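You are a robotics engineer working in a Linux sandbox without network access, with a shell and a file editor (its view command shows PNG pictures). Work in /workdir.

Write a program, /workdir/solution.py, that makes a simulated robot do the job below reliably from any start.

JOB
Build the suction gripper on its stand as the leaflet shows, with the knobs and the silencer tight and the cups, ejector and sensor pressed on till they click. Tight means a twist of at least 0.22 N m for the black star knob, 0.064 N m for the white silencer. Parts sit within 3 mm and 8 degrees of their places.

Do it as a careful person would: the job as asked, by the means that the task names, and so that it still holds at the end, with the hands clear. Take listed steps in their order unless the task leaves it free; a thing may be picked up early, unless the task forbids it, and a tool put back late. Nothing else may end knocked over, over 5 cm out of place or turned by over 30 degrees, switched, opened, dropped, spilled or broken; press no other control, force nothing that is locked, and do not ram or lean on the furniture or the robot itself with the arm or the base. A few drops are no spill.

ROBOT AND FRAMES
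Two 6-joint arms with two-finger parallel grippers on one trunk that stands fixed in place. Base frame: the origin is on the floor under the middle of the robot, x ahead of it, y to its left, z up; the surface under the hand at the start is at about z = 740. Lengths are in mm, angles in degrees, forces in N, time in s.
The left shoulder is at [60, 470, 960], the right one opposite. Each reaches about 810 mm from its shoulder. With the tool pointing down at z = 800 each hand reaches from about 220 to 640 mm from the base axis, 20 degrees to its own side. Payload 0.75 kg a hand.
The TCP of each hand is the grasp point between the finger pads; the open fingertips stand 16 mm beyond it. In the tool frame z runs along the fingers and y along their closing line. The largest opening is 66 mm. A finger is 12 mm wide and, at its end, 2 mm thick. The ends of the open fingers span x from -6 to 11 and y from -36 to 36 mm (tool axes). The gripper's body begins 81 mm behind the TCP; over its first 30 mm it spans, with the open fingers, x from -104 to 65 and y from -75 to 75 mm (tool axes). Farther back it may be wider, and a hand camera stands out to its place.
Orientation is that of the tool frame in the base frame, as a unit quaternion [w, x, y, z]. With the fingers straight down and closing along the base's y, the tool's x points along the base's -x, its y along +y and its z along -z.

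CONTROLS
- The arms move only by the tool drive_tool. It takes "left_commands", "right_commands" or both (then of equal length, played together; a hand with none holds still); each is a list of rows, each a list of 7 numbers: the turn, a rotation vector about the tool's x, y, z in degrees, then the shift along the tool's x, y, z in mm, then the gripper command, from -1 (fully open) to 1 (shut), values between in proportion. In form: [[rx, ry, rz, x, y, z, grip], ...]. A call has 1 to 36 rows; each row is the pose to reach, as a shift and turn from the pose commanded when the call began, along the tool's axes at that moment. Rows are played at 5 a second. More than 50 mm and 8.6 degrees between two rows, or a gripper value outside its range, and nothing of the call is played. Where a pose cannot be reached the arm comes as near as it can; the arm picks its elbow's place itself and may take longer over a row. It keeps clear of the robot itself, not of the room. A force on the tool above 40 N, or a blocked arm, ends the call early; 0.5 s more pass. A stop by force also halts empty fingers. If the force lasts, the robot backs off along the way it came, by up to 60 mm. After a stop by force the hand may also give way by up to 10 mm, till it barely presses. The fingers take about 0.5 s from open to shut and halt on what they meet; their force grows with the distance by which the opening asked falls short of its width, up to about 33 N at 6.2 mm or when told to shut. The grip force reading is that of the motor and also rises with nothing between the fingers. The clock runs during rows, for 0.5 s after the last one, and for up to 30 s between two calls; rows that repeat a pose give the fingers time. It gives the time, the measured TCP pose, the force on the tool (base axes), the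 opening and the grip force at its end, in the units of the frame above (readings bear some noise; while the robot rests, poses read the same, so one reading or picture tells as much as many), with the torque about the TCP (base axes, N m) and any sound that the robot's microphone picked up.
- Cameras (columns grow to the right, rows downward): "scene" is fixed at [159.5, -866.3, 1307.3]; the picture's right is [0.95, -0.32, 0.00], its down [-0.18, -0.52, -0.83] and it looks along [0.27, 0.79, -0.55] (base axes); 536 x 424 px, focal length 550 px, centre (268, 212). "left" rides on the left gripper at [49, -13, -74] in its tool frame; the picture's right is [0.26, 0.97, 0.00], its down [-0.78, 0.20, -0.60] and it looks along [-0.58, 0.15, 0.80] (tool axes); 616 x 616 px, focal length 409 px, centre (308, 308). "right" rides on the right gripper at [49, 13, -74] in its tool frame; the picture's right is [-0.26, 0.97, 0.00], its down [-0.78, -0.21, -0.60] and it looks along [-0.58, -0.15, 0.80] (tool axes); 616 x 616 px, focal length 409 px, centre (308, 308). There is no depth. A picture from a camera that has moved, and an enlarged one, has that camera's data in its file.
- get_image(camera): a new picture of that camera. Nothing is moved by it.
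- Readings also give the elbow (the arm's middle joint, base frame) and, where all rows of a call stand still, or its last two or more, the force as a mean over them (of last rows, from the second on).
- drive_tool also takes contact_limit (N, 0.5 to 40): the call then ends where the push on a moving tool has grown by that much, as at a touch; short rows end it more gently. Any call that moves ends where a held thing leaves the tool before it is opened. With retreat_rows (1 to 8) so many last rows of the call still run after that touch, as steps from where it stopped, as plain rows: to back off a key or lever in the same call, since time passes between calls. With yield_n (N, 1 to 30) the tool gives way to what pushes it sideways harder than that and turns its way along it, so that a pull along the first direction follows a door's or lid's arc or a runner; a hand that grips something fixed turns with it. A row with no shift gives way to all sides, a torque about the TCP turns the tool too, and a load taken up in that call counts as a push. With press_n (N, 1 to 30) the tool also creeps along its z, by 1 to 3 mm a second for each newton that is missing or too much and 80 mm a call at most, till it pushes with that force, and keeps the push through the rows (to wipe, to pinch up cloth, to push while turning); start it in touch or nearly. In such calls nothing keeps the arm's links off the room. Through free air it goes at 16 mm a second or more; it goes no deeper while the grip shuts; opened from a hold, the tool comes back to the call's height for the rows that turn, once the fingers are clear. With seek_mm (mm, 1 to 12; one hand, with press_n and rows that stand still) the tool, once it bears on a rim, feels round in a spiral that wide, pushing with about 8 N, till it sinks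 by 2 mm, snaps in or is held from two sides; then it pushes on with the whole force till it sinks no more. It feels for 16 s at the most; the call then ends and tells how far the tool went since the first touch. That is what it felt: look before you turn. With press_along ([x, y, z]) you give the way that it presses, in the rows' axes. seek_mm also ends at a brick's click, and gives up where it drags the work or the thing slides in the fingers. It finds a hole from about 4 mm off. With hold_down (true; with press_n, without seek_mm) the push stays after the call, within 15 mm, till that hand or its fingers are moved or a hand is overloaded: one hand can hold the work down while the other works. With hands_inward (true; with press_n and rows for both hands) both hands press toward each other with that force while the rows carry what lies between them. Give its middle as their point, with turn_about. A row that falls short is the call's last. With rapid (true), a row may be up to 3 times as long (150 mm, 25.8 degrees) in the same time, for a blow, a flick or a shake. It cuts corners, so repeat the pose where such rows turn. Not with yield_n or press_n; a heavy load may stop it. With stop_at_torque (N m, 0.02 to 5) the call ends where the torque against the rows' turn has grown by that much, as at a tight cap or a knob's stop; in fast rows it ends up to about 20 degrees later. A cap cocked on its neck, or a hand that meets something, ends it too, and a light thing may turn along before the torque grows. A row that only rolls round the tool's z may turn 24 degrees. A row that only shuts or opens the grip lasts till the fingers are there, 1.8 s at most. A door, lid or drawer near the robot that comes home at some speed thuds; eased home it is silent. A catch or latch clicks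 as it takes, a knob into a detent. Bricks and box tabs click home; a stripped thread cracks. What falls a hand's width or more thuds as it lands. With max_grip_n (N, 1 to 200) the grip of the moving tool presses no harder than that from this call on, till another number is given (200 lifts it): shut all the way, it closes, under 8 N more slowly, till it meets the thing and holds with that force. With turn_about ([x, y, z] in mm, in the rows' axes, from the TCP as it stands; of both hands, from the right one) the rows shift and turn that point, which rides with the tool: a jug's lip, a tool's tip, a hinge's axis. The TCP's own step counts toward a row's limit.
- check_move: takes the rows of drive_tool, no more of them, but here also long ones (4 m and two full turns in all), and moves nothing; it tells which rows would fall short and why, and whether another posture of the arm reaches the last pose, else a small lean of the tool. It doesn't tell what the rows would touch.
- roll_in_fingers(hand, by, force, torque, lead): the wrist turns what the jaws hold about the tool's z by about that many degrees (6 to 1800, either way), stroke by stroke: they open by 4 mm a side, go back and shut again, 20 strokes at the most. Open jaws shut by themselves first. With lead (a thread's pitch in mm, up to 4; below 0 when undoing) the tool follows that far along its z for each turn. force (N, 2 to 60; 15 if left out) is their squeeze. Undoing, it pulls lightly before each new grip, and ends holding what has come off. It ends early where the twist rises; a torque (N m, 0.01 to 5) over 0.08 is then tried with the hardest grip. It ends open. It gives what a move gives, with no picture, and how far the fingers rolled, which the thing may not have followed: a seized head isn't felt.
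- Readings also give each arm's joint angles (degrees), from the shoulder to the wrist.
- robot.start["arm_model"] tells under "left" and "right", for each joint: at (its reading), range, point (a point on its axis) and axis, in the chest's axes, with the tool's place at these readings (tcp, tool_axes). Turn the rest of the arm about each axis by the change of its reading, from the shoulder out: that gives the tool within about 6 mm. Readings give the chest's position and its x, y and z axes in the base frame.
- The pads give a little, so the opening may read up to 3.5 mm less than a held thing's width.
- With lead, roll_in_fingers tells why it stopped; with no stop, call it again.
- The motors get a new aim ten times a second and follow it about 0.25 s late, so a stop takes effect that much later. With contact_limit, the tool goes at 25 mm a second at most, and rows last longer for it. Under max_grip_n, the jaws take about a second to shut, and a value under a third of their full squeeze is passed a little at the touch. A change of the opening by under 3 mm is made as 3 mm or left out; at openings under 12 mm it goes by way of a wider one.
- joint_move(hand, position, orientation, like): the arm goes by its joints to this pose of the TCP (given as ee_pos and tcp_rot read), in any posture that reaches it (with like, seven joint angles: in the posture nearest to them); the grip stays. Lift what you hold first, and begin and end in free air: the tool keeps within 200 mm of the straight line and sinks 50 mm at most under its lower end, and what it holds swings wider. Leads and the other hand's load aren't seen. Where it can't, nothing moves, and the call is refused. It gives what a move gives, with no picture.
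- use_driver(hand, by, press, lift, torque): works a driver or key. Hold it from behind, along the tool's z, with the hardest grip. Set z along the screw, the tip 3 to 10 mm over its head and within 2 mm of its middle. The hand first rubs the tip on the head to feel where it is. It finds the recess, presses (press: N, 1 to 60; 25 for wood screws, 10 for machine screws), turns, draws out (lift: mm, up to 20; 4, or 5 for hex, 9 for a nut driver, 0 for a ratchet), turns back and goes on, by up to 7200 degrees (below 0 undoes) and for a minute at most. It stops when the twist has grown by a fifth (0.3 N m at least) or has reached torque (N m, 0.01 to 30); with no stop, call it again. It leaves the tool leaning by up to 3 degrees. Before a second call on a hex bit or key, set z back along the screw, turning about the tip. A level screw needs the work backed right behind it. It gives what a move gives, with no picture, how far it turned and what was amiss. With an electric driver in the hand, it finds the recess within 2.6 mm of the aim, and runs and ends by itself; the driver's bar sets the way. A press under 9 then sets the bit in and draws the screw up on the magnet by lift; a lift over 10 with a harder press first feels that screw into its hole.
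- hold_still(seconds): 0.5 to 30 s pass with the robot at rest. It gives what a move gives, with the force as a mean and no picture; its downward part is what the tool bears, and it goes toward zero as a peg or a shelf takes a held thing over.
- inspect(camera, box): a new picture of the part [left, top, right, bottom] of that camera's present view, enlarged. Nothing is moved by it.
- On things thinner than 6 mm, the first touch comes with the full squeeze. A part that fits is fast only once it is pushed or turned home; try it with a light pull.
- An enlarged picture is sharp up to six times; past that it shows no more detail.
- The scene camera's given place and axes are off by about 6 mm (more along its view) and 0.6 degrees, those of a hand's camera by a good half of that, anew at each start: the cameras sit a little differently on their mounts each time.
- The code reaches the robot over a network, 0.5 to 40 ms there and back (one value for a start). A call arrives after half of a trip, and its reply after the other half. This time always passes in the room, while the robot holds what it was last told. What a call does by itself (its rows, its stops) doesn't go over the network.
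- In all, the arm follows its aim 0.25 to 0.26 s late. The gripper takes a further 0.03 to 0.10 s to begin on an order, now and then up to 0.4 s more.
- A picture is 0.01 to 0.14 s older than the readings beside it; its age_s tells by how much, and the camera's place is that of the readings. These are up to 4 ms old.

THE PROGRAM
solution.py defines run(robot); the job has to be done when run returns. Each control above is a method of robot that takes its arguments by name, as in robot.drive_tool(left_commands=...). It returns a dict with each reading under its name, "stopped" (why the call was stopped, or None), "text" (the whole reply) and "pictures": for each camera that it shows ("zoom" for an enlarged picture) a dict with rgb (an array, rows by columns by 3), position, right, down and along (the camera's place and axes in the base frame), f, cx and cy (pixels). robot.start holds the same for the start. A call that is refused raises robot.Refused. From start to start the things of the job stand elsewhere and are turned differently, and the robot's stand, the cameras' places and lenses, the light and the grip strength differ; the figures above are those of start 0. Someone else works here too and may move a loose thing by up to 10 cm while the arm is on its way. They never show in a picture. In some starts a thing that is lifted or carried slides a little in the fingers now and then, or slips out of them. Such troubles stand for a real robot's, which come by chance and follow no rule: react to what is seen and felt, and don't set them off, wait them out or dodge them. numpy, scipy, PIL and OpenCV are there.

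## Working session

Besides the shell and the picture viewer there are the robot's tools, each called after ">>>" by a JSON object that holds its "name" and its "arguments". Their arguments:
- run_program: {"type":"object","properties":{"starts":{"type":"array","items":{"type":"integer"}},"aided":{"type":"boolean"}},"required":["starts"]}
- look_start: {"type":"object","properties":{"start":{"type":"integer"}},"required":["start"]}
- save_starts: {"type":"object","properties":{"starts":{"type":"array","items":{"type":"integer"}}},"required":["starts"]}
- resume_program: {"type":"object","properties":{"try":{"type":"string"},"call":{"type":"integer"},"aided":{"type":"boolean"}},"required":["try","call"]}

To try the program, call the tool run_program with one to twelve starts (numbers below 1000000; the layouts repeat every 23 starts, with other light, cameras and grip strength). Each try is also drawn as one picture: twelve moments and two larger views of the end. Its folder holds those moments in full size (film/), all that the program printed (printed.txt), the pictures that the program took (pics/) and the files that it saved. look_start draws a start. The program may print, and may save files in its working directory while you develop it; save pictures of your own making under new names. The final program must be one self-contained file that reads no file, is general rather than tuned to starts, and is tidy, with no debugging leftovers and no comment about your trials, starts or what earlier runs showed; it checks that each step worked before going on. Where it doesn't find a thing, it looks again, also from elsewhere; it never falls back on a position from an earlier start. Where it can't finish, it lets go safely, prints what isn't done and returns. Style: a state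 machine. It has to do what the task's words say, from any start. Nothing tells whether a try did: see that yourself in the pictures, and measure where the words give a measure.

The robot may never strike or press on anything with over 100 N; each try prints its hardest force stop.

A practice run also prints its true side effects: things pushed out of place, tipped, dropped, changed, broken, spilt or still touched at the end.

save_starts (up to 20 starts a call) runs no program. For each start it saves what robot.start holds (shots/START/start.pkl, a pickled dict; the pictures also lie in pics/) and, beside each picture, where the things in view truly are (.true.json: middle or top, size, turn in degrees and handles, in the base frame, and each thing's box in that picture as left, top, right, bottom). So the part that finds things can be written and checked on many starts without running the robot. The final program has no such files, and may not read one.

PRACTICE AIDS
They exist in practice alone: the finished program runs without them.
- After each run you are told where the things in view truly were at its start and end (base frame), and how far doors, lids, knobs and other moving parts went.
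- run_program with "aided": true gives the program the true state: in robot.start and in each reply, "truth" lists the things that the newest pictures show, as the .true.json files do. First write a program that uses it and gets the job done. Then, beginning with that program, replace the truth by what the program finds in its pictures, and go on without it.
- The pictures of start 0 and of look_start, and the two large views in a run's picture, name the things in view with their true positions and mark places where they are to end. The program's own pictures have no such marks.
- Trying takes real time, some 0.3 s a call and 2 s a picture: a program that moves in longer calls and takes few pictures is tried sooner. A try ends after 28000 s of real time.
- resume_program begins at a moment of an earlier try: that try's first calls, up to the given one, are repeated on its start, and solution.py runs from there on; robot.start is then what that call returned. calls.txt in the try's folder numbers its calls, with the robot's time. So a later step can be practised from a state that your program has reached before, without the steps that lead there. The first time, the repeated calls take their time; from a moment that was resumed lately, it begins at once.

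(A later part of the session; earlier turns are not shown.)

```bash
cd /workdir; ls; ls dev; cat dev/p1_geom.py
```

```text
dev
lst.py
m.png
m2.png
mont.py
pics
runs
shots
solution.py
start0
P5.pkl
P6.pkl
ana0.py
ana1.py
ana10.py
ana2.py
ana3.py
ana4.py
ana5.py
ana6.py
ana7.py
ana8.py
ana9.py
base0.py
dv.py
e1.py
e2.py
e3.py
e4.py
p1_geom.py
p2_vision.py
p3_kin.py
runs
shots
"""Builds the suction gripper on its stand, in the order of the leaflet.

The hand cameras fit solid models of the stand, the parts and the fingers to the edges in their pictures.
These fits calibrate the arms and guide every grasp and every insertion. A state machine takes each part
from the table to its seat, checks the outcome and repeats the steps that failed.
Lengths are in mm, angles in degrees, forces in N.
"""
import cv2
import numpy as np
from scipy.optimize import least_squares
from scipy.spatial import ConvexHull
from scipy.spatial.transform import Rotation

TABLE = 740.0
TIP = np.array([3.6, 0.0, 15.5])  # middle between the fingertips, in the tool frame
EX, EY, EZ = np.eye(3)
norm = np.linalg.norm


# ---------------------------------------------------------------- poses

def turn(vector):
    """Rotation matrix of a rotation vector."""
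    return cv2.Rodrigues(np.radians(np.asarray(vector, float)))[0]


def turn_vector(matrix):
    return np.degrees(Rotation.from_matrix(matrix[:3, :3]).as_rotvec())


def pose(position=(0, 0, 0), rotation=np.eye(3)):
    result = np.eye(4)
    result[:3, :3], result[:3, 3] = rotation, position
    return result


def shift(x=0.0, y=0.0, z=0.0):
    return pose((x, y, z))


def spin(x=0.0, y=0.0, z=0.0):
    return pose(rotation=turn((x, y, z)))


def step(vector):
    """Pose made of a rotation vector and a shift."""
    return pose(vector[3:6], turn(vector[:3]))


def step_vector(transform):
    return np.r_[turn_vector(transform), transform[:3, 3]]


def inv(transform):
    rotation = transform[:3, :3].T
    return pose(-rotation @ transform[:3, 3], rotation)


def apply(transform, points):
    return np.asarray(points, float) @ transform[:3, :3].T + transform[:3, 3]


def unit(vector):
    return vector / np.maximum(norm(vector, axis=-1, keepdims=True), 1e-9)


def wrap(angle, period=360.0):
    return (angle + period / 2) % period - period / 2


def heading(vector):
    return float(np.degrees(np.arctan2(vector[1], vector[0])))


def angle_between(a, b):
    return float(np.degrees(np.arccos(np.clip(unit(a) @ unit(b), -1, 1))))


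def align(a, b):
    """Smallest rotation that takes direction a to direction b."""
    return turn(unit(np.cross(a, b)) * angle_between(a, b))


def tool_down(position, yaw):
    """Tool pose with the fingers down; the hand camera looks along the heading yaw."""
    return pose(position, turn((0, 0, yaw)) @ np.diag([-1.0, 1.0, -1.0]))


# ---------------------------------------------------------------- solids

class Solid:
    """A convex body of one material."""

    def __init__(self, material, corners):
        self.material = material
        self.corners = np.asarray(corners, float)
        self.planes = np.unique(ConvexHull(self.corners).equations.round(5), axis=0)


def box(material, xs, ys, zs):
    return Solid(material, [(x, y, z) for x in xs for y in ys for z in zs])


def round_solid(material, rings, centre=(0, 0), sides=24):
    """A solid of revolution through the given (radius, height) rings."""
    angles = np.arange(sides) * 2 * np.pi / sides
    circle = np.c_[np.cos(angles), np.sin(angles)] * 2 / (1 + np.cos(np.pi / sides))
    return Solid(material, np.vstack([np.c_[centre + r * circle, np.full(sides, z)] for r, z in rings]))


def rod(material, radius, bottom, top, centre=(0, 0), sides=24):
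    return round_solid(material, [(radius, bottom), (radius, top)], centre, sides)


def finger_tips(width, material="unknown"):
    """The tapered ends of both fingers in the tool frame."""
    tip = [(x, y, TIP[2]) for x in (-1.3, 8.5) for y in (0.1, 1.7)]
    root = [(x, y, -40.0) for x in (-21.7, 19.3) for y in (5.7, 26.3)]
    return [Solid(material, [(x, side * (width / 2 + y), z) for x, y, z in tip + root]) for side in (1, -1)]


def finger_roots(width):
    """The thick ends of both fingers, which hide the lower part of a hand camera's picture."""
    section = [(-24, -36), (19, -38), (27, -43), (31, -52), (28, -62), (-24, -78), (18, -78)]
    return [Solid("unknown", [(x, side * (width / 2 + y), z) for x, z in section for y in (5, 30)]) for side in (1, -1)]


# ---------------------------------------------------------------- the stand and the parts

BEAM = 47.0  # top of the beam above the table
STUD_Y, PIN_X, FRAME_Y, RING_Y = 110.0, 66.0, 28.0, -46.0
BAR, PIN_TOP = 10.0, 58.0  # heights on a cross arm


def stand_solids():
    solids = [box("metal", (-90, 90), (-180, 180), (0, 8)),
              box("metal", (-24, 24), (-149, 149), (BEAM - 1.5, BEAM)),
              box("unknown", (-24, 24), (-149, 149), (32, BEAM - 1.5)),
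              rod("unknown", 32, 8, 32, sides=12)]
    for end in (1, -1):
        solids += [box("cream", (-35.8, 35.8), (end * 60.3, end * 159.7), (8, 32)),
                   box("cream", (-20, 20), (end * 150.5, end * 159.7), (32, 41)),
                   rod("unknown", 4.2, BEAM, BEAM + 25, (0, end * STUD_Y), 8),
                   box("black", (end * 11.8, end * 13.9), (FRAME_Y - 30.9, FRAME_Y + 30.9), (BEAM, BEAM + 5.5)),
                   box("black", (-13.9, 13.9), (FRAME_Y + end * 28.8, FRAME_Y + end * 30.9), (BEAM, BEAM + 5.5))]
        for side in (1, -1):
            solids += [rod("cream", 10.8, 8, 46, (side * PIN_X, end * STUD_Y), 16),
                       rod("black", 4.8, 8, 8.4, (side * 75, end * 165), 12),
                       box("cream", (side * 25.5, side * 35.8), (end * 60.3, end * 84.7), (32, 41)),
                       box("unknown", (-24, 24), end * STUD_Y + side * np.array([13.6, 17.5]), (BEAM, BEAM + 3))]
    for start in range(0, 360, 30):
        angles = np.radians([start, start + 15, start + 30])
        wall = [(13.4, a) for a in angles] + [(10.1, a) for a in angles[::2]]
        solids.append(Solid("black", [(r * np.cos(a), RING_Y + r * np.sin(a), z)
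                                      for r, a in wall for z in (BEAM, BEAM + 12)]))
    return solids


def star(radius, centre, sides):
    return round_solid("black", [(radius - 1, 12.6), (radius, 13.6), (radius, 22.6), (radius - 3.6, 26)], centre, sides)


STAND = stand_solids()

# Each part stands on the origin of its frame with z up, as it sits in the finished gripper.
SHAPES = {
    "arm": [box("red", (-85, 85), (-13, 13), (0, BAR))]
    + [round_solid("steel", [(3.9, BAR), (3.9, PIN_TOP - 1.5), (2.5, PIN_TOP)], (x, 0), 16) for x in (PIN_X, -PIN_X)],
    "knob": [rod("black", 9, 0, 12.6), star(14.5, (0, 0), 24)]
    + [star(5.5, turn((0, 0, angle))[:2, 0] * 11.5, 12) for angle in range(0, 360, 60)],
    "sensor": [round_solid("steel", [(8, 0), (9, 1), (9, 36)]), round_solid("yellow", [(8.4, 36), (8.4, 43.3), (7.7, 44)])],
    "ejector": [box("grey", (-28, 28), (-11, 11), (0, 26)), round_solid("brass", [(3.6, 26), (3.6, 33.7), (2.4, 35)])]
    + [rod("navy", 5.5, 26, 29, (x, 0), 16) for x in (20, -20)],
    "silencer": [rod("black", 9, 0, 9.5), round_solid("white", [(8.9, 9.5), (8.9, 32.5), (7.9, 33.6)])],
    "spring": [rod("green", 6.5, 0, 22)],
    "collar": [rod("brass", 8, 0, 12)],
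    "cup": [rod("blue", 8.9, 0, 12.4)] + [round_solid("blue", [(9, z - 3), (13.45, z), (9, z + 3)]) for z in (15.4, 21.5)]
    + [round_solid("blue", [(9, 23.5), (14.9, 28.5), (14.9, 29)])],
}
```

```bash
cd /workdir; cat dev/p2_vision.py; cat dev/p3_kin.py; cat dev/dv.py; cat dev/base0.py; cat dev/ana10.py
```

```text
# ---------------------------------------------------------------- edges in pictures

# Look of each material: red against green, yellow against blue, brightness.
LOOKS = {
    "table": (-0.04, 0.0, 0.0), "metal": (0.0, -0.02, 0.0), "steel": (0.0, 0.0, 0.0),
    "cream": (0.0, 0.17, 0.0), "brass": (0.25, 0.75, 0.0), "yellow": (0.2, 0.75, 0.0),
    "red": (1.2, 0.5, 0.0), "blue": (-0.45, -0.85, 0.0), "navy": (-0.05, -0.6, 0.0), "green": (-0.6, 0.1, 0.0),
    "grey": (0.0, -0.11, 0.0), "white": (0.0, 0.0, 0.15), "black": (0.0, 0.0, -0.4), "unknown": (0.0, 0.0, 0.0),
}


def edge_strength(change, contrast):
    """How much a change of look across an edge (0 to 1) speaks for an edge with the expected contrast."""
    expected = (change * contrast).sum(-1) / np.maximum((contrast ** 2).sum(-1), 0.02)
    return np.maximum(np.tanh(expected / 0.3), 0.6 * np.tanh(norm(change, axis=-1) / 0.05) * (expected > -0.1))


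class View:
    """A picture with its optics; points are given in the camera's frame."""

    def __init__(self, picture, gains=(1.0, 1.0, 1.0)):
        self.rgb = picture["rgb"]
        self.f = float(picture["f"])
        self.centre = np.array([picture["cx"], picture["cy"]]) - 0.5
        left, _, right = np.linalg.svd(np.array([picture[k] for k in ("right", "down", "along")]).T)
        self.read = pose(picture["position"], left @ right)
        self.size = np.array(self.rgb.shape[1::-1])
        self.colour = cv2.GaussianBlur(self.rgb.astype(np.float32), (0, 0), 0.7) * np.float32(gains)
        red, green, blue = cv2.split(self.colour)
        self.light = (red + green + blue) / 3
        level = self.light + 18
        self.looks = cv2.merge([(red - green) / level, ((red + green) / 2 - blue) / level, 0.3 * np.log(level)])

    def project(self, points):
        points = np.asarray(points, float)
        return self.centre + self.f * points[..., :2] / np.maximum(points[..., 2:], 1.0)

    def rays(self, pixels):
        pixels = np.asarray(pixels, float)
        return np.concatenate([(pixels - self.centre) / self.f, np.ones(pixels.shape[:-1] + (1,))], axis=-1)

    def inside(self, pixels, margin=0.0):
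        return np.all((pixels >= margin) & (pixels <= self.size - 1 - margin), axis=-1)

    def sample(self, image, pixels):
        pixels = np.float32(pixels)
        return cv2.remap(image, pixels[..., 0], pixels[..., 1], cv2.INTER_LINEAR, borderMode=cv2.BORDER_REPLICATE)

    def strips(self, image, pixels, normals, offsets):
        """The image along each normal, averaged over a strip three pixels wide."""
        lines = pixels[:, None] + offsets[None, :, None] * normals[:, None]
        tangents = (normals[:, ::-1] * (1, -1))[:, None]
        return sum(self.sample(image, lines + side * tangents) for side in (-1, 0, 1)) / 3

    def cast(self, bodies, pixels):
        """Index of the first solid behind each pixel (-1 for none), counted through the (solids, pose) bodies."""
        rays = self.rays(pixels)
        depth, hit, index = np.full(len(rays), np.inf), np.full(len(rays), -1), -1
        for solids, place in bodies:
            eye, local = inv(place)[:3, 3], rays @ place[:3, :3]
            for solid in solids:
                index += 1
                corners = apply(place, solid.corners)
                if corners[:, 2].max() < 2:
                    continue
                near = np.arange(len(rays))
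                if corners[:, 2].min() > 2:
                    outline = self.project(corners)
                    near = np.flatnonzero(np.all((pixels >= outline.min(0)) & (pixels <= outline.max(0)), axis=1))
                if not len(near):
                    continue
                slope = local[near] @ solid.planes[:, :3].T
                crossing = -(solid.planes[:, :3] @ eye + solid.planes[:, 3]) / np.where(slope == 0, 1e-12, slope)
                enter = np.where(slope < 0, crossing, 0).max(1)
                leave = np.where(slope >= 0, crossing, np.inf).min(1)
                first = (enter < leave) & (enter < depth[near])
                depth[near[first]], hit[near[first]] = enter[first], index
        return hit

    def outline(self, bodies, spacing=5.0):
        """Visible outline points of the first body: place in that body, normal in the picture, expected contrast."""
        solids, place = bodies[0]
        points, normals, owners, sources = [], [], [], []
        for index, solid in enumerate(solids):
            corners = apply(place, solid.corners)
            pixels = self.project(corners)
            outside = np.any(pixels.max(0) < 0) or np.any(pixels.min(0) > self.size)
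            if outside or corners[:, 2].min() < 15 or solid.material == "unknown":
                continue
            start = cv2.convexHull(np.float32(pixels), returnPoints=False).ravel()
            end = np.roll(start, -1)
            sides = pixels[end] - pixels[start]
            reached = np.r_[0, np.cumsum(norm(sides, axis=1))]
            count = max(8, int(reached[-1] / spacing))
            along = (np.arange(count) + 0.5) * reached[-1] / count
            side = np.searchsorted(reached, along) - 1
            share = ((along - reached[side]) / (reached[side + 1] - reached[side]))[:, None]
            points.append(solid.corners[start[side]] * (1 - share) + solid.corners[end[side]] * share)
            normals.append(unit(sides[side][:, ::-1] * (1, -1)))
            owners.append(np.full(count, index))
            sources.append(np.c_[np.full(count, index), start[side], end[side], share])
        if not points:
            return np.zeros((0, 3)), np.zeros((0, 2)), np.zeros((0, 3))
        points, normals, owners, sources = map(np.concatenate, (points, normals, owners, sources))
        pixels = self.project(apply(place, points))
        keep = self.inside(pixels, 4)
        points, normals, owners, pixels, sources = (a[keep] for a in (points, normals, owners, pixels, sources))
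        offsets = (-0.6, -1.8, 0.6, 2.5)
        hits = self.cast(bodies, np.vstack([pixels + d * normals for d in offsets])).reshape(len(offsets), -1)
        names = np.array([s.material for group, _ in bodies for s in group] + ["table"])
        looks = np.array([LOOKS[name] for name in names])
        contrast = looks[hits[0]] - looks[hits[2]]
        keep = (hits[0] == owners) & (names[hits[0]] == names[hits[1]]) & (names[hits[2]] == names[hits[3]])
        inner, outer = names[hits[0]], names[hits[2]]
        keep &= ((norm(contrast, axis=1) > 0.09) | (inner == "steel")) & (inner != outer) & (outer != "unknown")
        self.sources = sources[keep]
        return points[keep], normals[keep], contrast[keep]

    def edges(self, pixels, normals, contrast, reach):
        """Offset along each normal to the likeliest edge, and how clear that edge is."""
        offsets = np.arange(-reach - 1.5, reach + 1.51, 0.5)
        looks = self.strips(self.looks, pixels, normals, offsets)
        strength = edge_strength(looks[:, :-4] - looks[:, 4:], contrast[:, None])
        peaks = (strength[:, 1:-1] >= strength[:, :-2]) & (strength[:, 1:-1] >= strength[:, 2:])
        strength, offsets = strength[:, 1:-1] * peaks, offsets[3:-3]
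        best, rows = (strength * (1 - 0.4 * (offsets / reach) ** 2)).argmax(1), np.arange(len(pixels))
        clarity, found = np.clip((strength[rows, best] - 0.15) / 0.5, 0, 1), offsets[best]
        # Plain colours mix evenly across an edge, so they place it without bias.
        colours = self.strips(self.colour, pixels + found[:, None] * normals, normals, np.arange(-2.5, 2.51, 0.5))
        profile = np.einsum("ijk,ik->ij", colours, unit(colours[:, 1] - colours[:, -2]))
        drop = profile[:, :-2] - profile[:, 2:]
        best = drop[:, 1:-1].argmax(1) + 1
        before, top, after = drop[rows, best - 1], drop[rows, best], drop[rows, best + 1]
        fine = np.clip(0.5 * (before - after) / np.minimum(before - 2 * top + after, -1e-6), -0.5, 0.5)
        return found + 0.5 * (best - 4 + fine), clarity

    def slide(self, bodies, reach):
        """Moves the first body across the line of sight, by up to reach pixels, to where its outline fits best."""
        place = bodies[0][1]
        points, normals, contrast = self.outline(bodies, 4.0)
        if len(points) < 8:
            return place, 0.0
        points, normals, contrast = (a[::len(points) // 120 + 1] for a in (points, normals, contrast))
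        seen = apply(place, points)
        steps = np.arange(-(reach // 1.5), reach // 1.5 + 1) * 1.5
        moves = np.stack(np.meshgrid(steps, steps), axis=-1).reshape(-1, 2)
        pixels, across = self.project(seen)[:, None] + moves, 1.3 * normals[:, None]
        change = self.sample(self.looks, pixels - across) - self.sample(self.looks, pixels + across)
        merit = edge_strength(change, contrast[:, None]).mean(0) * (1 - 0.1 * (norm(moves, axis=1) / reach) ** 2)
        best = merit.argmax()
        return shift(*moves[best] * seen[:, 2].mean() / self.f) @ place, float(merit[best])


class Fit:
    """Pose of a body in the camera's frame, refined from a guess by the edges of its outline.

    spread is the guess's uncertainty about and along the axes of the frame `axes` (given in the body).
    """

    def __init__(self, view, solids, guess, spread, others=(), reaches=(6, 3, 2), axes=np.eye(4), start=None, spacing=4.0):
        prior = np.diag(1 / np.square(np.asarray(spread, float)))
        self.place, self.information = guess if start is None else start, prior
        self.count, self.support, self.error = 0, 0.0, np.inf
        for reach in reaches:
            points, normals, contrast = view.outline([(solids, self.place), *others], spacing)
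            if len(points) < 8:
                self.count, self.support = len(points), 0.0
                return
            pixels = view.project(apply(self.place, points))
            offsets, clarity = view.edges(pixels, normals, contrast, reach)
            targets = (pixels * normals).sum(1) + offsets
            local = apply(inv(axes), points)
            for scale in np.geomspace(max(reach / 2, 0.6), max(reach / 6, 0.6), 5):
                frame = self.place @ axes
                seen = apply(frame, local)
                miss = targets - (view.project(seen) * normals).sum(1)
                slope = np.c_[normals, -(normals * seen[:, :2]).sum(1) / seen[:, 2]] * view.f / seen[:, 2:]
                slope = slope @ frame[:3, :3]
                slope = np.c_[np.radians(np.cross(local, slope)), slope]
                weight = 0.6 * clarity / (1 + (miss / scale) ** 2) ** 2 / (1 + scale ** 2)
                self.information = prior + (slope.T * weight) @ slope
                pull = prior @ step_vector(inv(guess @ axes) @ frame)
                change = np.linalg.solve(self.information, slope.T @ (weight * miss) - pull)
                self.place = frame @ step(change) @ inv(axes)
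        good = (clarity > 0.3) & (abs(miss) < 1.3)
        self.count, self.support = int(good.sum()), float(good.mean())
        self.error = float(np.sqrt(np.mean(miss[good] ** 2))) if good.any() else np.inf
        self.marks = points, normals, targets, good

    @property
    def spread(self):
        return np.sqrt(np.diag(np.linalg.inv(self.information)))


# ---------------------------------------------------------------- arm kinematics

JOINTS = [0, 1, 3, 4, 5, 6]  # the moving ones among the seven that are read


class Chain:
    """The joints of one arm as its motors read them."""

    def __init__(self, model, chest):
        self.home, self.limits, self.axes = (np.array(model[key], float)[JOINTS] for key in ("at", "range", "axis"))
        self.axes = unit(self.axes)
        self.points = np.array(model["point"], float)[JOINTS] + chest
        left, _, right = np.linalg.svd(np.array(model["tool_axes"]).T)
        self.tool = pose(np.array(model["tcp"]) + chest, left @ right)
        self.shoulder = self.points[1]

    def frames(self, joints):
        """The tool's pose, and a point on each joint's axis with the direction of that axis."""
        moved, points, axes = np.eye(4), np.empty((6, 3)), np.empty((6, 3))
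        for j in range(6):
            points[j], axes[j] = apply(moved, self.points[j]), moved[:3, :3] @ self.axes[j]
            rotation = turn(self.axes[j] * (joints[j] - self.home[j]))
            moved = moved @ pose(self.points[j] - rotation @ self.points[j], rotation)
        return moved @ self.tool, points, axes

    def forward(self, joints):
        return self.frames(joints)[0]

    def inverse(self, target, seed):
        """Joint angles near the seed that put the tool on the target, or None."""
        joints = np.array(seed, float)
        for _ in range(40):
            tool, points, axes = self.frames(joints)
            miss = np.r_[3 * turn_vector(target[:3, :3] @ tool[:3, :3].T), target[:3, 3] - tool[:3, 3]]
            if norm(miss) < 0.01:
                return joints
            slope = np.c_[3 * axes, np.radians(np.cross(axes, tool[:3, 3] - points))].T
            change = np.linalg.solve(slope.T @ slope + 0.002 * np.eye(6), slope.T @ miss)
            joints = joints + change * min(1, 25 / abs(change).max())
        return None
import sys,pickle,json,glob,os
_D=os.path.dirname(os.path.abspath(__file__))
for _f in sorted(glob.glob(_D+'/p[0-9]_*.py')): exec(compile(open(_f).read(),_f,'exec'))
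from PIL import Image
np.set_printoptions(precision=2,suppress=True,linewidth=170)
def draw(view,bodies,fit=None,scale=1,spacing=3.0):
    im=cv2.resize(view.rgb,None,fx=scale,fy=scale,interpolation=cv2.INTER_CUBIC)
    if fit is not None and hasattr(fit,'marks'):
        pts,_,_,good=fit.marks
    else:
        pts=view.outline(bodies,spacing)[0];good=np.ones(len(pts),bool)
    for u,g in zip(view.project(apply(bodies[0][1],pts)),good):
        cv2.circle(im,tuple(np.int32(((u+0.5)*scale-0.5)*16)),12,(0,255,0) if g else (255,0,255),-1,cv2.LINE_AA,4)
    return im
def wire(im,view,solids,place,col=(255,255,0),scale=1):
    for s in solids:
        c=apply(place,s.corners)
        if c[:,2].min()<5: continue
        h=cv2.convexHull(np.float32((view.project(c)+0.5)*scale-0.5))
        cv2.polylines(im,[np.int32(h*16)],True,col,1,cv2.LINE_AA,4)
    return im
def sheet(ims,out='/workdir/m.png',cols=3,scale=1.0,labels=None):
    H=max(i.shape[0] for i in ims);W=max(i.shape[1] for i in ims);rows=(len(ims)+cols-1)//cols
    m=np.zeros((H*rows,W*cols,3),np.uint8)
    for k,i in enumerate(ims):
        y,x=k//cols*H,k%cols*W;m[y:y+i.shape[0],x:x+i.shape[1]]=i
        if labels: cv2.putText(m,str(labels[k]),(x+3,y+int(14/scale)),0,0.45/scale,(255,255,0),max(1,int(1/scale)),cv2.LINE_AA)
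    if scale!=1: m=cv2.resize(m,None,fx=scale,fy=scale,interpolation=cv2.INTER_AREA)
    Image.fromarray(m).save(out)
def multifit(scene,P0,sig,views,reaches=(8,5,3,2,2),spacing=5.0,verbose=True):
    """scene(P,k)-> bodies for view k (first is fitted). P0 dict of arrays; sig dict of prior sigmas. keys ending in #k belong to view k"""
    keys=list(sig);P={k:np.array(v,float) for k,v in P0.items()}
    sizes=[P[k].size for k in keys];off=np.r_[0,np.cumsum(sizes)]
    x0=np.concatenate([P[k].ravel() for k in keys]);s=np.concatenate([np.broadcast_to(sig[k],P[k].shape).ravel() for k in keys])
    def un(x):
        Q=dict(P)
        for i,k in enumerate(keys): Q[k]=x[off[i]:off[i+1]].reshape(P[k].shape)
        return Q
    owner=np.concatenate([np.full(n,int(k.split('#')[1]) if '#' in k else -1) for k,n in zip(keys,sizes)])
    x=x0.copy()
    def pix(Q,k,src):
        so,pl=scene(Q,k)[0]
        allc=np.vstack([t.corners for t in so]);o=np.r_[0,np.cumsum([len(t.corners) for t in so])][src[:,0].astype(int)]
        X=allc[o+src[:,1].astype(int)]*(1-src[:,3:])+allc[o+src[:,2].astype(int)]*src[:,3:]
        return views[k].project(apply(pl,X))
    for reach in reaches:
        M=[]
        Q=un(x)
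        for k,v in enumerate(views):
            b=scene(Q,k);pts,n,c=v.outline(b,spacing)
            if len(pts)<5: M.append(None);continue
            u=v.project(apply(b[0][1],pts));o,cl=v.edges(u,n,c,reach);M.append((v.sources.copy(),n,(u*n).sum(1)+o,cl))
        ks=[k for k in range(len(views)) if M[k] is not None]
        def res(x,only=None):
            Q=un(x);return {k:M[k][2]-(pix(Q,k,M[k][0])*M[k][1]).sum(1) for k in ks if only is None or only<0 or only==k}
        r0=res(x);J={k:np.zeros((len(r0[k]),len(x))) for k in ks}
        for i in range(len(x)):
            d=np.zeros(len(x));d[i]=1e-2
            for k,r in res(x+d,owner[i]).items(): J[k][:,i]=(r0[k]-r)/1e-2
        J=np.vstack([J[k] for k in ks]);r=np.concatenate([r0[k] for k in ks]);cl=np.concatenate([M[k][3] for k in ks]);dx=np.zeros(len(x))
        for sc in np.geomspace(max(reach/2,.6),max(reach/6,.6),8):
            m=r-J@dx;w=cl/(1+(m/sc)**2)**2/(1+sc**2)
            H=(J.T*w)@J+np.diag(1/s**2);dx=np.linalg.solve(H,J.T@(w*r)-(x-x0)/s**2)
        x=x+dx;m=r-J@dx
        if verbose: print('reach',reach,'n',len(r),'good',np.mean((abs(m)<1.3)&(cl>.3)).round(2),'med',np.median(abs(m)).round(2))
    return un(x),un(np.sqrt(np.diag(np.linalg.inv(H))))
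MOUNT={'left':pose((48.4,-13,-74),turn((-31.12,-24.0,72.5))),'right':pose((48.4,13,-73.8),turn((-25.63,-33.37,100.87)))}
import numpy as np, pickle
from scipy.spatial.transform import Rotation as Rot
def q2R(q): return Rot.from_quat([q[1],q[2],q[3],q[0]]).as_matrix()
def R2q(R):
    q=Rot.from_matrix(R).as_quat(); return [q[3],q[0],q[1],q[2]]
def rv(v): return Rot.from_rotvec(np.radians(v)).as_matrix()
def lg(R): return np.degrees(Rot.from_matrix(R).as_rotvec())
DOWN=np.diag([-1.,1,-1])
def down(yaw=0,pitch=0): return rv([0,0,yaw])@rv([0,pitch,0])@DOWN
LOG=[]
class Arm:
    def __init__(s,robot,side):
        s.robot=robot;s.side=side;s.r=robot.start;s.grip=-1
        s.cp,s.cR=s.p.copy(),s.R.copy()
    @property
    def p(s): return np.array(s.r[s.side+'_ee_pos'])
    @property
    def R(s): return q2R(s.r[s.side+'_tcp_rot'])
    def cmd(s,p,R=None,grip=None,step=30,astep=7,extra=0,**kw):
        if R is None: R=s.cR
        if grip is not None: s.grip=grip
        while True:
            d=s.cR.T@(np.array(p)-s.cp); w=lg(s.cR.T@R)
            n=max(1,int(np.ceil(max(np.linalg.norm(d)/step,np.linalg.norm(w)/astep))))
            m=min(n,36-extra)
            rows=[[*(w*i/n),*(d*i/n),s.grip] for i in range(1,m+1)]
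            rows+=[rows[-1]]*extra
            s.r=s.robot.drive_tool(**{s.side+'_commands':[[float(x) for x in r] for r in rows]},**kw)
            s.cp=s.cp+s.cR@d*m/n; s.cR=s.cR@rv(w*m/n)
            if s.r['stopped']: print('STOP',s.r['stopped'])
            if m==n or s.r['stopped']: return s.r
    def go(s,p,R,it=2,**kw):
        s.cmd(p,R,**kw)
        for i in range(it):
            s.cmd(s.cp+np.array(p)-s.p, R@s.R.T@s.cR)
    def shot(s,tag,box=None,cam=None):
        cam=cam or s.side
        r=s.robot.get_image(camera=cam) if box is None else s.robot.inspect(camera=cam,box=box)
        pic=list(r['pictures'].values())[0]
        LOG.append(dict(tag=tag,side=s.side,cam=cam,pic=pic,r={k:v for k,v in s.r.items() if k!='pictures'},r2={k:v for k,v in r.items() if k!='pictures'},cp=s.cp.copy(),cR=s.cR.copy()))
        return pic
def dump():
    pickle.dump(LOG,open('log.pkl','wb'))
from dv import *
from base0 import q2R
L=pickle.load(open('runs/004_start0/log.pkl','rb'));P=pickle.load(open('P6.pkl','rb'));d=pickle.load(open('shots/0/start.pkl','rb'))
ST=pose((399.3,-20.7,740),turn((0,0,-0.3)));FING=finger_tips(68)+finger_roots(66)
CH={sd:Chain(d['arm_model'][sd],(0,0,960)) for sd in ('left','right')}
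obs=[]
for k,e in enumerate(L):
    sd=e['side'];v=View(e['pic']);cam=v.read@inv(MOUNT[sd])@step(P[f'c#{k}'])@MOUNT[sd];g=inv(cam)@ST
    f=Fit(v,STAND,g,[3,3,3,8,8,8],[(FING,inv(MOUNT[sd]))],axes=inv(g)@inv(MOUNT[sd]))
    if f.count<200: continue
    q0=np.array(e['r'][sd+'_joint angles'])[JOINTS]
    qc=CH[sd].inverse(v.read@inv(MOUNT[sd]),q0);qr=CH[sd].inverse(pose(e['r'][sd+'_ee_pos'],q2R(e['r'][sd+'_tcp_rot'])),q0);qu=CH[sd].inverse(pose(e['cp'],e['cR']),q0)
    obs.append(dict(sd=sd,q0=q0,qc=qc,qr=qr,qu=qu,tool=inv(f.place)@inv(MOUNT[sd])))
    print(k,sd,f.count,round(f.support,2),round(f.error,2),f.spread,'cam-j',qc-q0,'cmd-j',qu-qc)
pickle.dump(obs,open('obs10.pkl','wb'))
def model(x,o,key,mode):
    c=CH[o['sd']];y=x[3:].reshape(2,-1)[int(o['sd']=='right')];q=o[key]+y[:6]
    if 'sag' in mode:
        t,p,a=c.frames(o[key]);tq=np.cross(a,(t[:3,3]-100*t[:3,2])-p)[:,2]/300;q=q-tq*y[18:24]
    if 'play' in mode: q=q+np.sign(o['qu']-o['qc'])*y[24:30]
    if 'gain' in mode: q=q+(o[key]-c.home)/50*y[30:36]
    return (step(y[12:18]) if 'base' in mode else np.eye(4))@c.forward(q)@step(y[6:12])
for key in ('q0','qr','qc'):
  for mode in ('','base','sag','play','sag play','gain','sag gain play') if key=='qc' else ('',):
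    s=np.r_[[3]*6,[.4]*3,[2]*3,[.5]*3,[3]*3,[1]*6,[.5]*6,[.5]*6];s=np.r_[5,10,10,s,s]
    def res(x):
        S=ST@step([0,0,x[0],x[1],x[2],0])
        return np.r_[np.concatenate([step_vector(inv(model(x,o,key,mode))@S@o['tool'])/[.1,.1,.1,.4,.4,.4] for o in obs]),x/s]
    r=least_squares(res,np.zeros(len(s)));e=r.fun[:6*len(obs)].reshape(-1,6)*[.1,.1,.1,.4,.4,.4]
    print(key,mode,'rms',e.std(0));
    if key=='qc':print(r.x[:3]);[print('   ',y[:6],y[6:12],y[12:][y[12:]!=0]) for y in r.x[3:].reshape(2,-1).round(2)]
```

```bash
cd /workdir/dev; sed -i "s|    obs.append(dict(sd=sd,q0=q0|    if qu is None: qu=qc\n    obs.append(dict(sd=sd,q0=q0|" ana10.py; time python3 ana10.py
```

```text
0 left 496 0.96 0.4 [0.13 0.22 0.06 0.92 0.64 0.34] cam-j [-0.02  0.13 -0.23  0.04  0.12  0.02] cmd-j [ 0.13 -0.07  0.5   0.2  -0.73  0.26]
1 left 496 0.96 0.41 [0.16 0.16 0.06 0.47 0.55 0.39] cam-j [-0.13 -0.03 -0.08  0.03  0.07 -0.1 ] cmd-j [-0.15 -0.69 -0.24 -0.01  0.1  -0.22]
2 left 373 0.97 0.39 [0.2  0.17 0.08 0.38 0.45 0.29] cam-j [-0.07  0.05  0.03  0.06  0.02 -0.03] cmd-j [-0.25 -0.75 -0.05 -0.03  0.03  0.26]
3 left 358 0.95 0.45 [0.18 0.19 0.08 0.34 0.34 0.25] cam-j [-0.06  0.    0.   -0.   -0.   -0.06] cmd-j [-0.08  0.47 -0.56 -0.19  0.03 -0.12]
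4 left 522 0.86 0.51 [0.14 0.08 0.05 0.2  0.32 0.34] cam-j [-0.12  0.02 -0.15  0.04  0.13 -0.13] cmd-j [-0.04 -1.05  0.72 -0.38 -0.34  0.24]
5 left 564 0.91 0.43 [0.13 0.1  0.05 0.19 0.27 0.19] cam-j [-0.08  0.03 -0.18  0.04  0.08 -0.16] cmd-j [ 0.39  0.28 -0.44 -0.19  0.13 -0.15]
6 left 617 0.94 0.34 [0.14 0.13 0.06 0.21 0.25 0.18] cam-j [-0.06 -0.01  0.05  0.06  0.03 -0.07] cmd-j [ 0.38  0.08  0.04 -0.11 -0.    0.53]
7 left 517 0.96 0.46 [0.09 0.15 0.05 0.32 0.24 0.17] cam-j [-0.11 -0.06  0.02  0.08  0.08 -0.05] cmd-j [ 0.21  0.    0.23  0.25 -0.54 -0.59]
8 left 611 0.97 0.42 [0.08 0.1  0.04 0.22 0.21 0.14] cam-j [-0.08 -0.08  0.08  0.01  0.04 -0.02] cmd-j [0. 0. 0. 0. 0. 0.]
9 left 585 0.93 0.37 [0.11 0.09 0.07 0.16 0.28 0.19] cam-j [-0.07  0.02 -0.15  0.    0.14 -0.05] cmd-j [0. 0. 0. 0. 0. 0.]
10 left 310 0.95 0.44 [0.15 0.28 0.08 0.65 0.39 0.51] cam-j [-0.13 -0.08  0.05  0.17 -0.07 -0.22] cmd-j [ -4.64   5.47 -11.62   7.5    2.58 -20.56]
14 right 518 0.95 0.44 [0.14 0.22 0.06 0.92 0.67 0.29] cam-j [ 0.07  0.15 -0.35 -0.01  0.17  0.01] cmd-j [ 0.05 -0.36  0.76  0.24 -0.74  0.17]
15 right 546 0.93 0.44 [0.14 0.15 0.06 0.5  0.46 0.29] cam-j [-0.02  0.05 -0.05  0.01  0.02  0.  ] cmd-j [-0.44 -1.06  0.23  0.1   0.06 -0.52]
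16 right 443 0.94 0.41 [0.13 0.17 0.06 0.4  0.33 0.2 ] cam-j [ 0.07  0.01 -0.03  0.03  0.04  0.05] cmd-j [-0.28 -1.22  0.93  0.   -0.6   0.18]
17 right 508 0.94 0.42 [0.1  0.11 0.04 0.19 0.19 0.15] cam-j [ 0.08  0.06  0.   -0.02  0.04  0.  ] cmd-j [-0.21  0.12 -0.14 -0.27 -0.12 -0.29]
18 right 592 0.86 0.48 [0.13 0.07 0.03 0.17 0.26 0.21] cam-j [ 0.04  0.12 -0.08  0.05  0.06 -0.04] cmd-j [-0.29 -0.95  0.46 -0.29 -0.46  0.05]
19 right 600 0.93 0.44 [0.12 0.1  0.04 0.17 0.23 0.14] cam-j [ 0.06  0.19 -0.37  0.11  0.22 -0.04] cmd-j [ 0.36  0.03  0.14 -0.26 -0.4  -0.27]
20 right 586 0.95 0.44 [0.12 0.13 0.05 0.2  0.21 0.23] cam-j [ 0.08  0.1  -0.22 -0.01  0.1   0.01] cmd-j [ 0.24  0.07  0.03 -0.05 -0.27  0.05]
21 right 412 0.91 0.49 [0.14 0.14 0.06 0.3  0.34 0.17] cam-j [ 0.04  0.1  -0.24  0.    0.11 -0.  ] cmd-j [ 0.28  0.25 -0.32 -0.08  0.04 -0.24]
22 right 555 0.94 0.45 [0.14 0.15 0.06 0.33 0.35 0.17] cam-j [-0.04  0.57 -1.04  0.05  0.52  0.03] cmd-j [0. 0. 0. 0. 0. 0.]
23 right 638 0.9 0.45 [0.1  0.09 0.06 0.18 0.22 0.18] cam-j [ 0.03  0.45 -0.97  0.04  0.41 -0.  ] cmd-j [0. 0. 0. 0. 0. 0.]
24 right 371 0.89 0.47 [0.13 0.21 0.08 0.55 0.36 0.34] cam-j [ 0.06  0.04 -0.05  0.04  0.04  0.06] cmd-j [ -4.62   5.04 -11.09   7.22   2.06 -19.93]
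27 right 244 0.91 0.46 [0.3  0.37 0.12 1.4  1.36 1.24] cam-j [ 0.04  0.1  -0.02 -0.01  0.02  0.03] cmd-j [ -3.61  10.99 -17.77   0.04   7.01 -13.65]
q0  rms [0.12 0.14 0.12 0.39 0.38 0.53]
qr  rms [0.11 0.14 0.11 0.41 0.36 0.49]
qc  rms [0.1  0.13 0.1  0.47 0.4  0.48]
[0.9  2.2  2.53]
    [-1.39  0.33 -0.71  2.23  2.13  0.67] [ 0.3  -0.15 -0.01 -0.33  0.13  3.48] []
    [ 0.43  0.01  0.17 -0.3  -1.56 -1.83] [ 0.1  -0.55 -0.03 -1.46 -1.64  1.1 ] []
qc base rms [0.09 0.12 0.06 0.38 0.37 0.41]
[0.61 5.12 4.48]
    [-0.88  0.27 -0.93  1.88  2.36  0.92] [ 0.21 -0.16 -0.02 -0.32 -0.11  1.37] [-0.24  0.37  0.04  0.01  0.56 -1.12]
    [ 0.37 -0.26  0.13 -0.28 -1.53 -1.75] [ 0.11 -0.57 -0.03 -1.56 -1.52  0.84] [-0.24  0.17 -0.12 -0.48 -0.96 -2.03]
qc sag rms [0.1  0.12 0.1  0.47 0.39 0.48]
[0.9  2.19 2.58]
    [-1.39  0.27 -0.69  2.23  2.18  0.66] [ 0.31 -0.14 -0.01 -0.33  0.1   3.77] [ 0.02 -0.04  1.05  0.49]
    [ 0.44  0.01  0.12 -0.3  -1.53 -1.84] [ 0.1  -0.54 -0.03 -1.47 -1.62  1.25] [0.03 0.75 0.37]
qc play rms [0.1  0.12 0.09 0.5  0.35 0.44]
[0.87 2.12 2.51]
    [-1.38  0.35 -0.71  2.23  2.13  0.65] [ 0.31 -0.14 -0.01 -0.3   0.18  3.34] [-0.02  0.01 -0.06  0.01 -0.12 -0.02]
    [ 0.44 -0.    0.18 -0.29 -1.56 -1.8 ] [ 0.11 -0.55 -0.03 -1.47 -1.69  1.15] [-0.02  0.01  0.02 -0.01 -0.01]
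qc sag play rms [0.1  0.11 0.09 0.5  0.33 0.44]
[0.89 1.94 2.63]
    [-1.38  0.11 -0.52  2.22  2.19  0.67] [ 0.32 -0.14 -0.01 -0.27  0.14  3.88] [ 0.1  -0.19  0.9   0.73 -0.02  0.01 -0.07 -0.13 -0.02]
    [ 0.47 -0.05  0.19 -0.29 -1.53 -1.79] [ 0.1  -0.55 -0.03 -1.46 -1.66  1.36] [ 0.02 -0.02  0.6   0.41 -0.02  0.01  0.01 -0.02]
qc gain rms [0.09 0.13 0.08 0.46 0.33 0.45]
[0.89 2.49 2.18]
    [-1.4   0.52 -0.81  2.23  2.09  0.62] [ 0.3  -0.16 -0.01  0.    0.01  2.16] [-0.48  0.08  0.13 -0.38  0.26 -0.02]
    [ 0.39 -0.03  0.16 -0.3  -1.51 -1.87] [ 0.1  -0.55 -0.03 -1.47 -1.69  1.48] [ 0.03  0.02 -0.32 -0.03  0.01]
qc sag gain play rms [0.09 0.11 0.08 0.45 0.26 0.4 ]
[0.86 2.27 2.23]
    [-1.39  1.33 -1.32  2.22  2.11  0.6 ] [ 0.33 -0.16 -0.01  0.09 -0.11  2.22] [-0.56  0.58  0.27  1.29  0.01 -0.05  0.02 -0.1   0.02 -0.53  0.36  0.1  -0.29  0.32 -0.03]
    [ 0.41 -0.14  0.26 -0.3  -1.5  -1.82] [ 0.1  -0.55 -0.03 -1.48 -1.7   1.63] [ 0.06 -0.08  0.27  0.42 -0.02  0.01 -0.01 -0.01  0.05 -0.02 -0.01 -0.23 -0.02  0.01]
real	0m27.412s
user	0m33.373s
sys	0m0.095s
```

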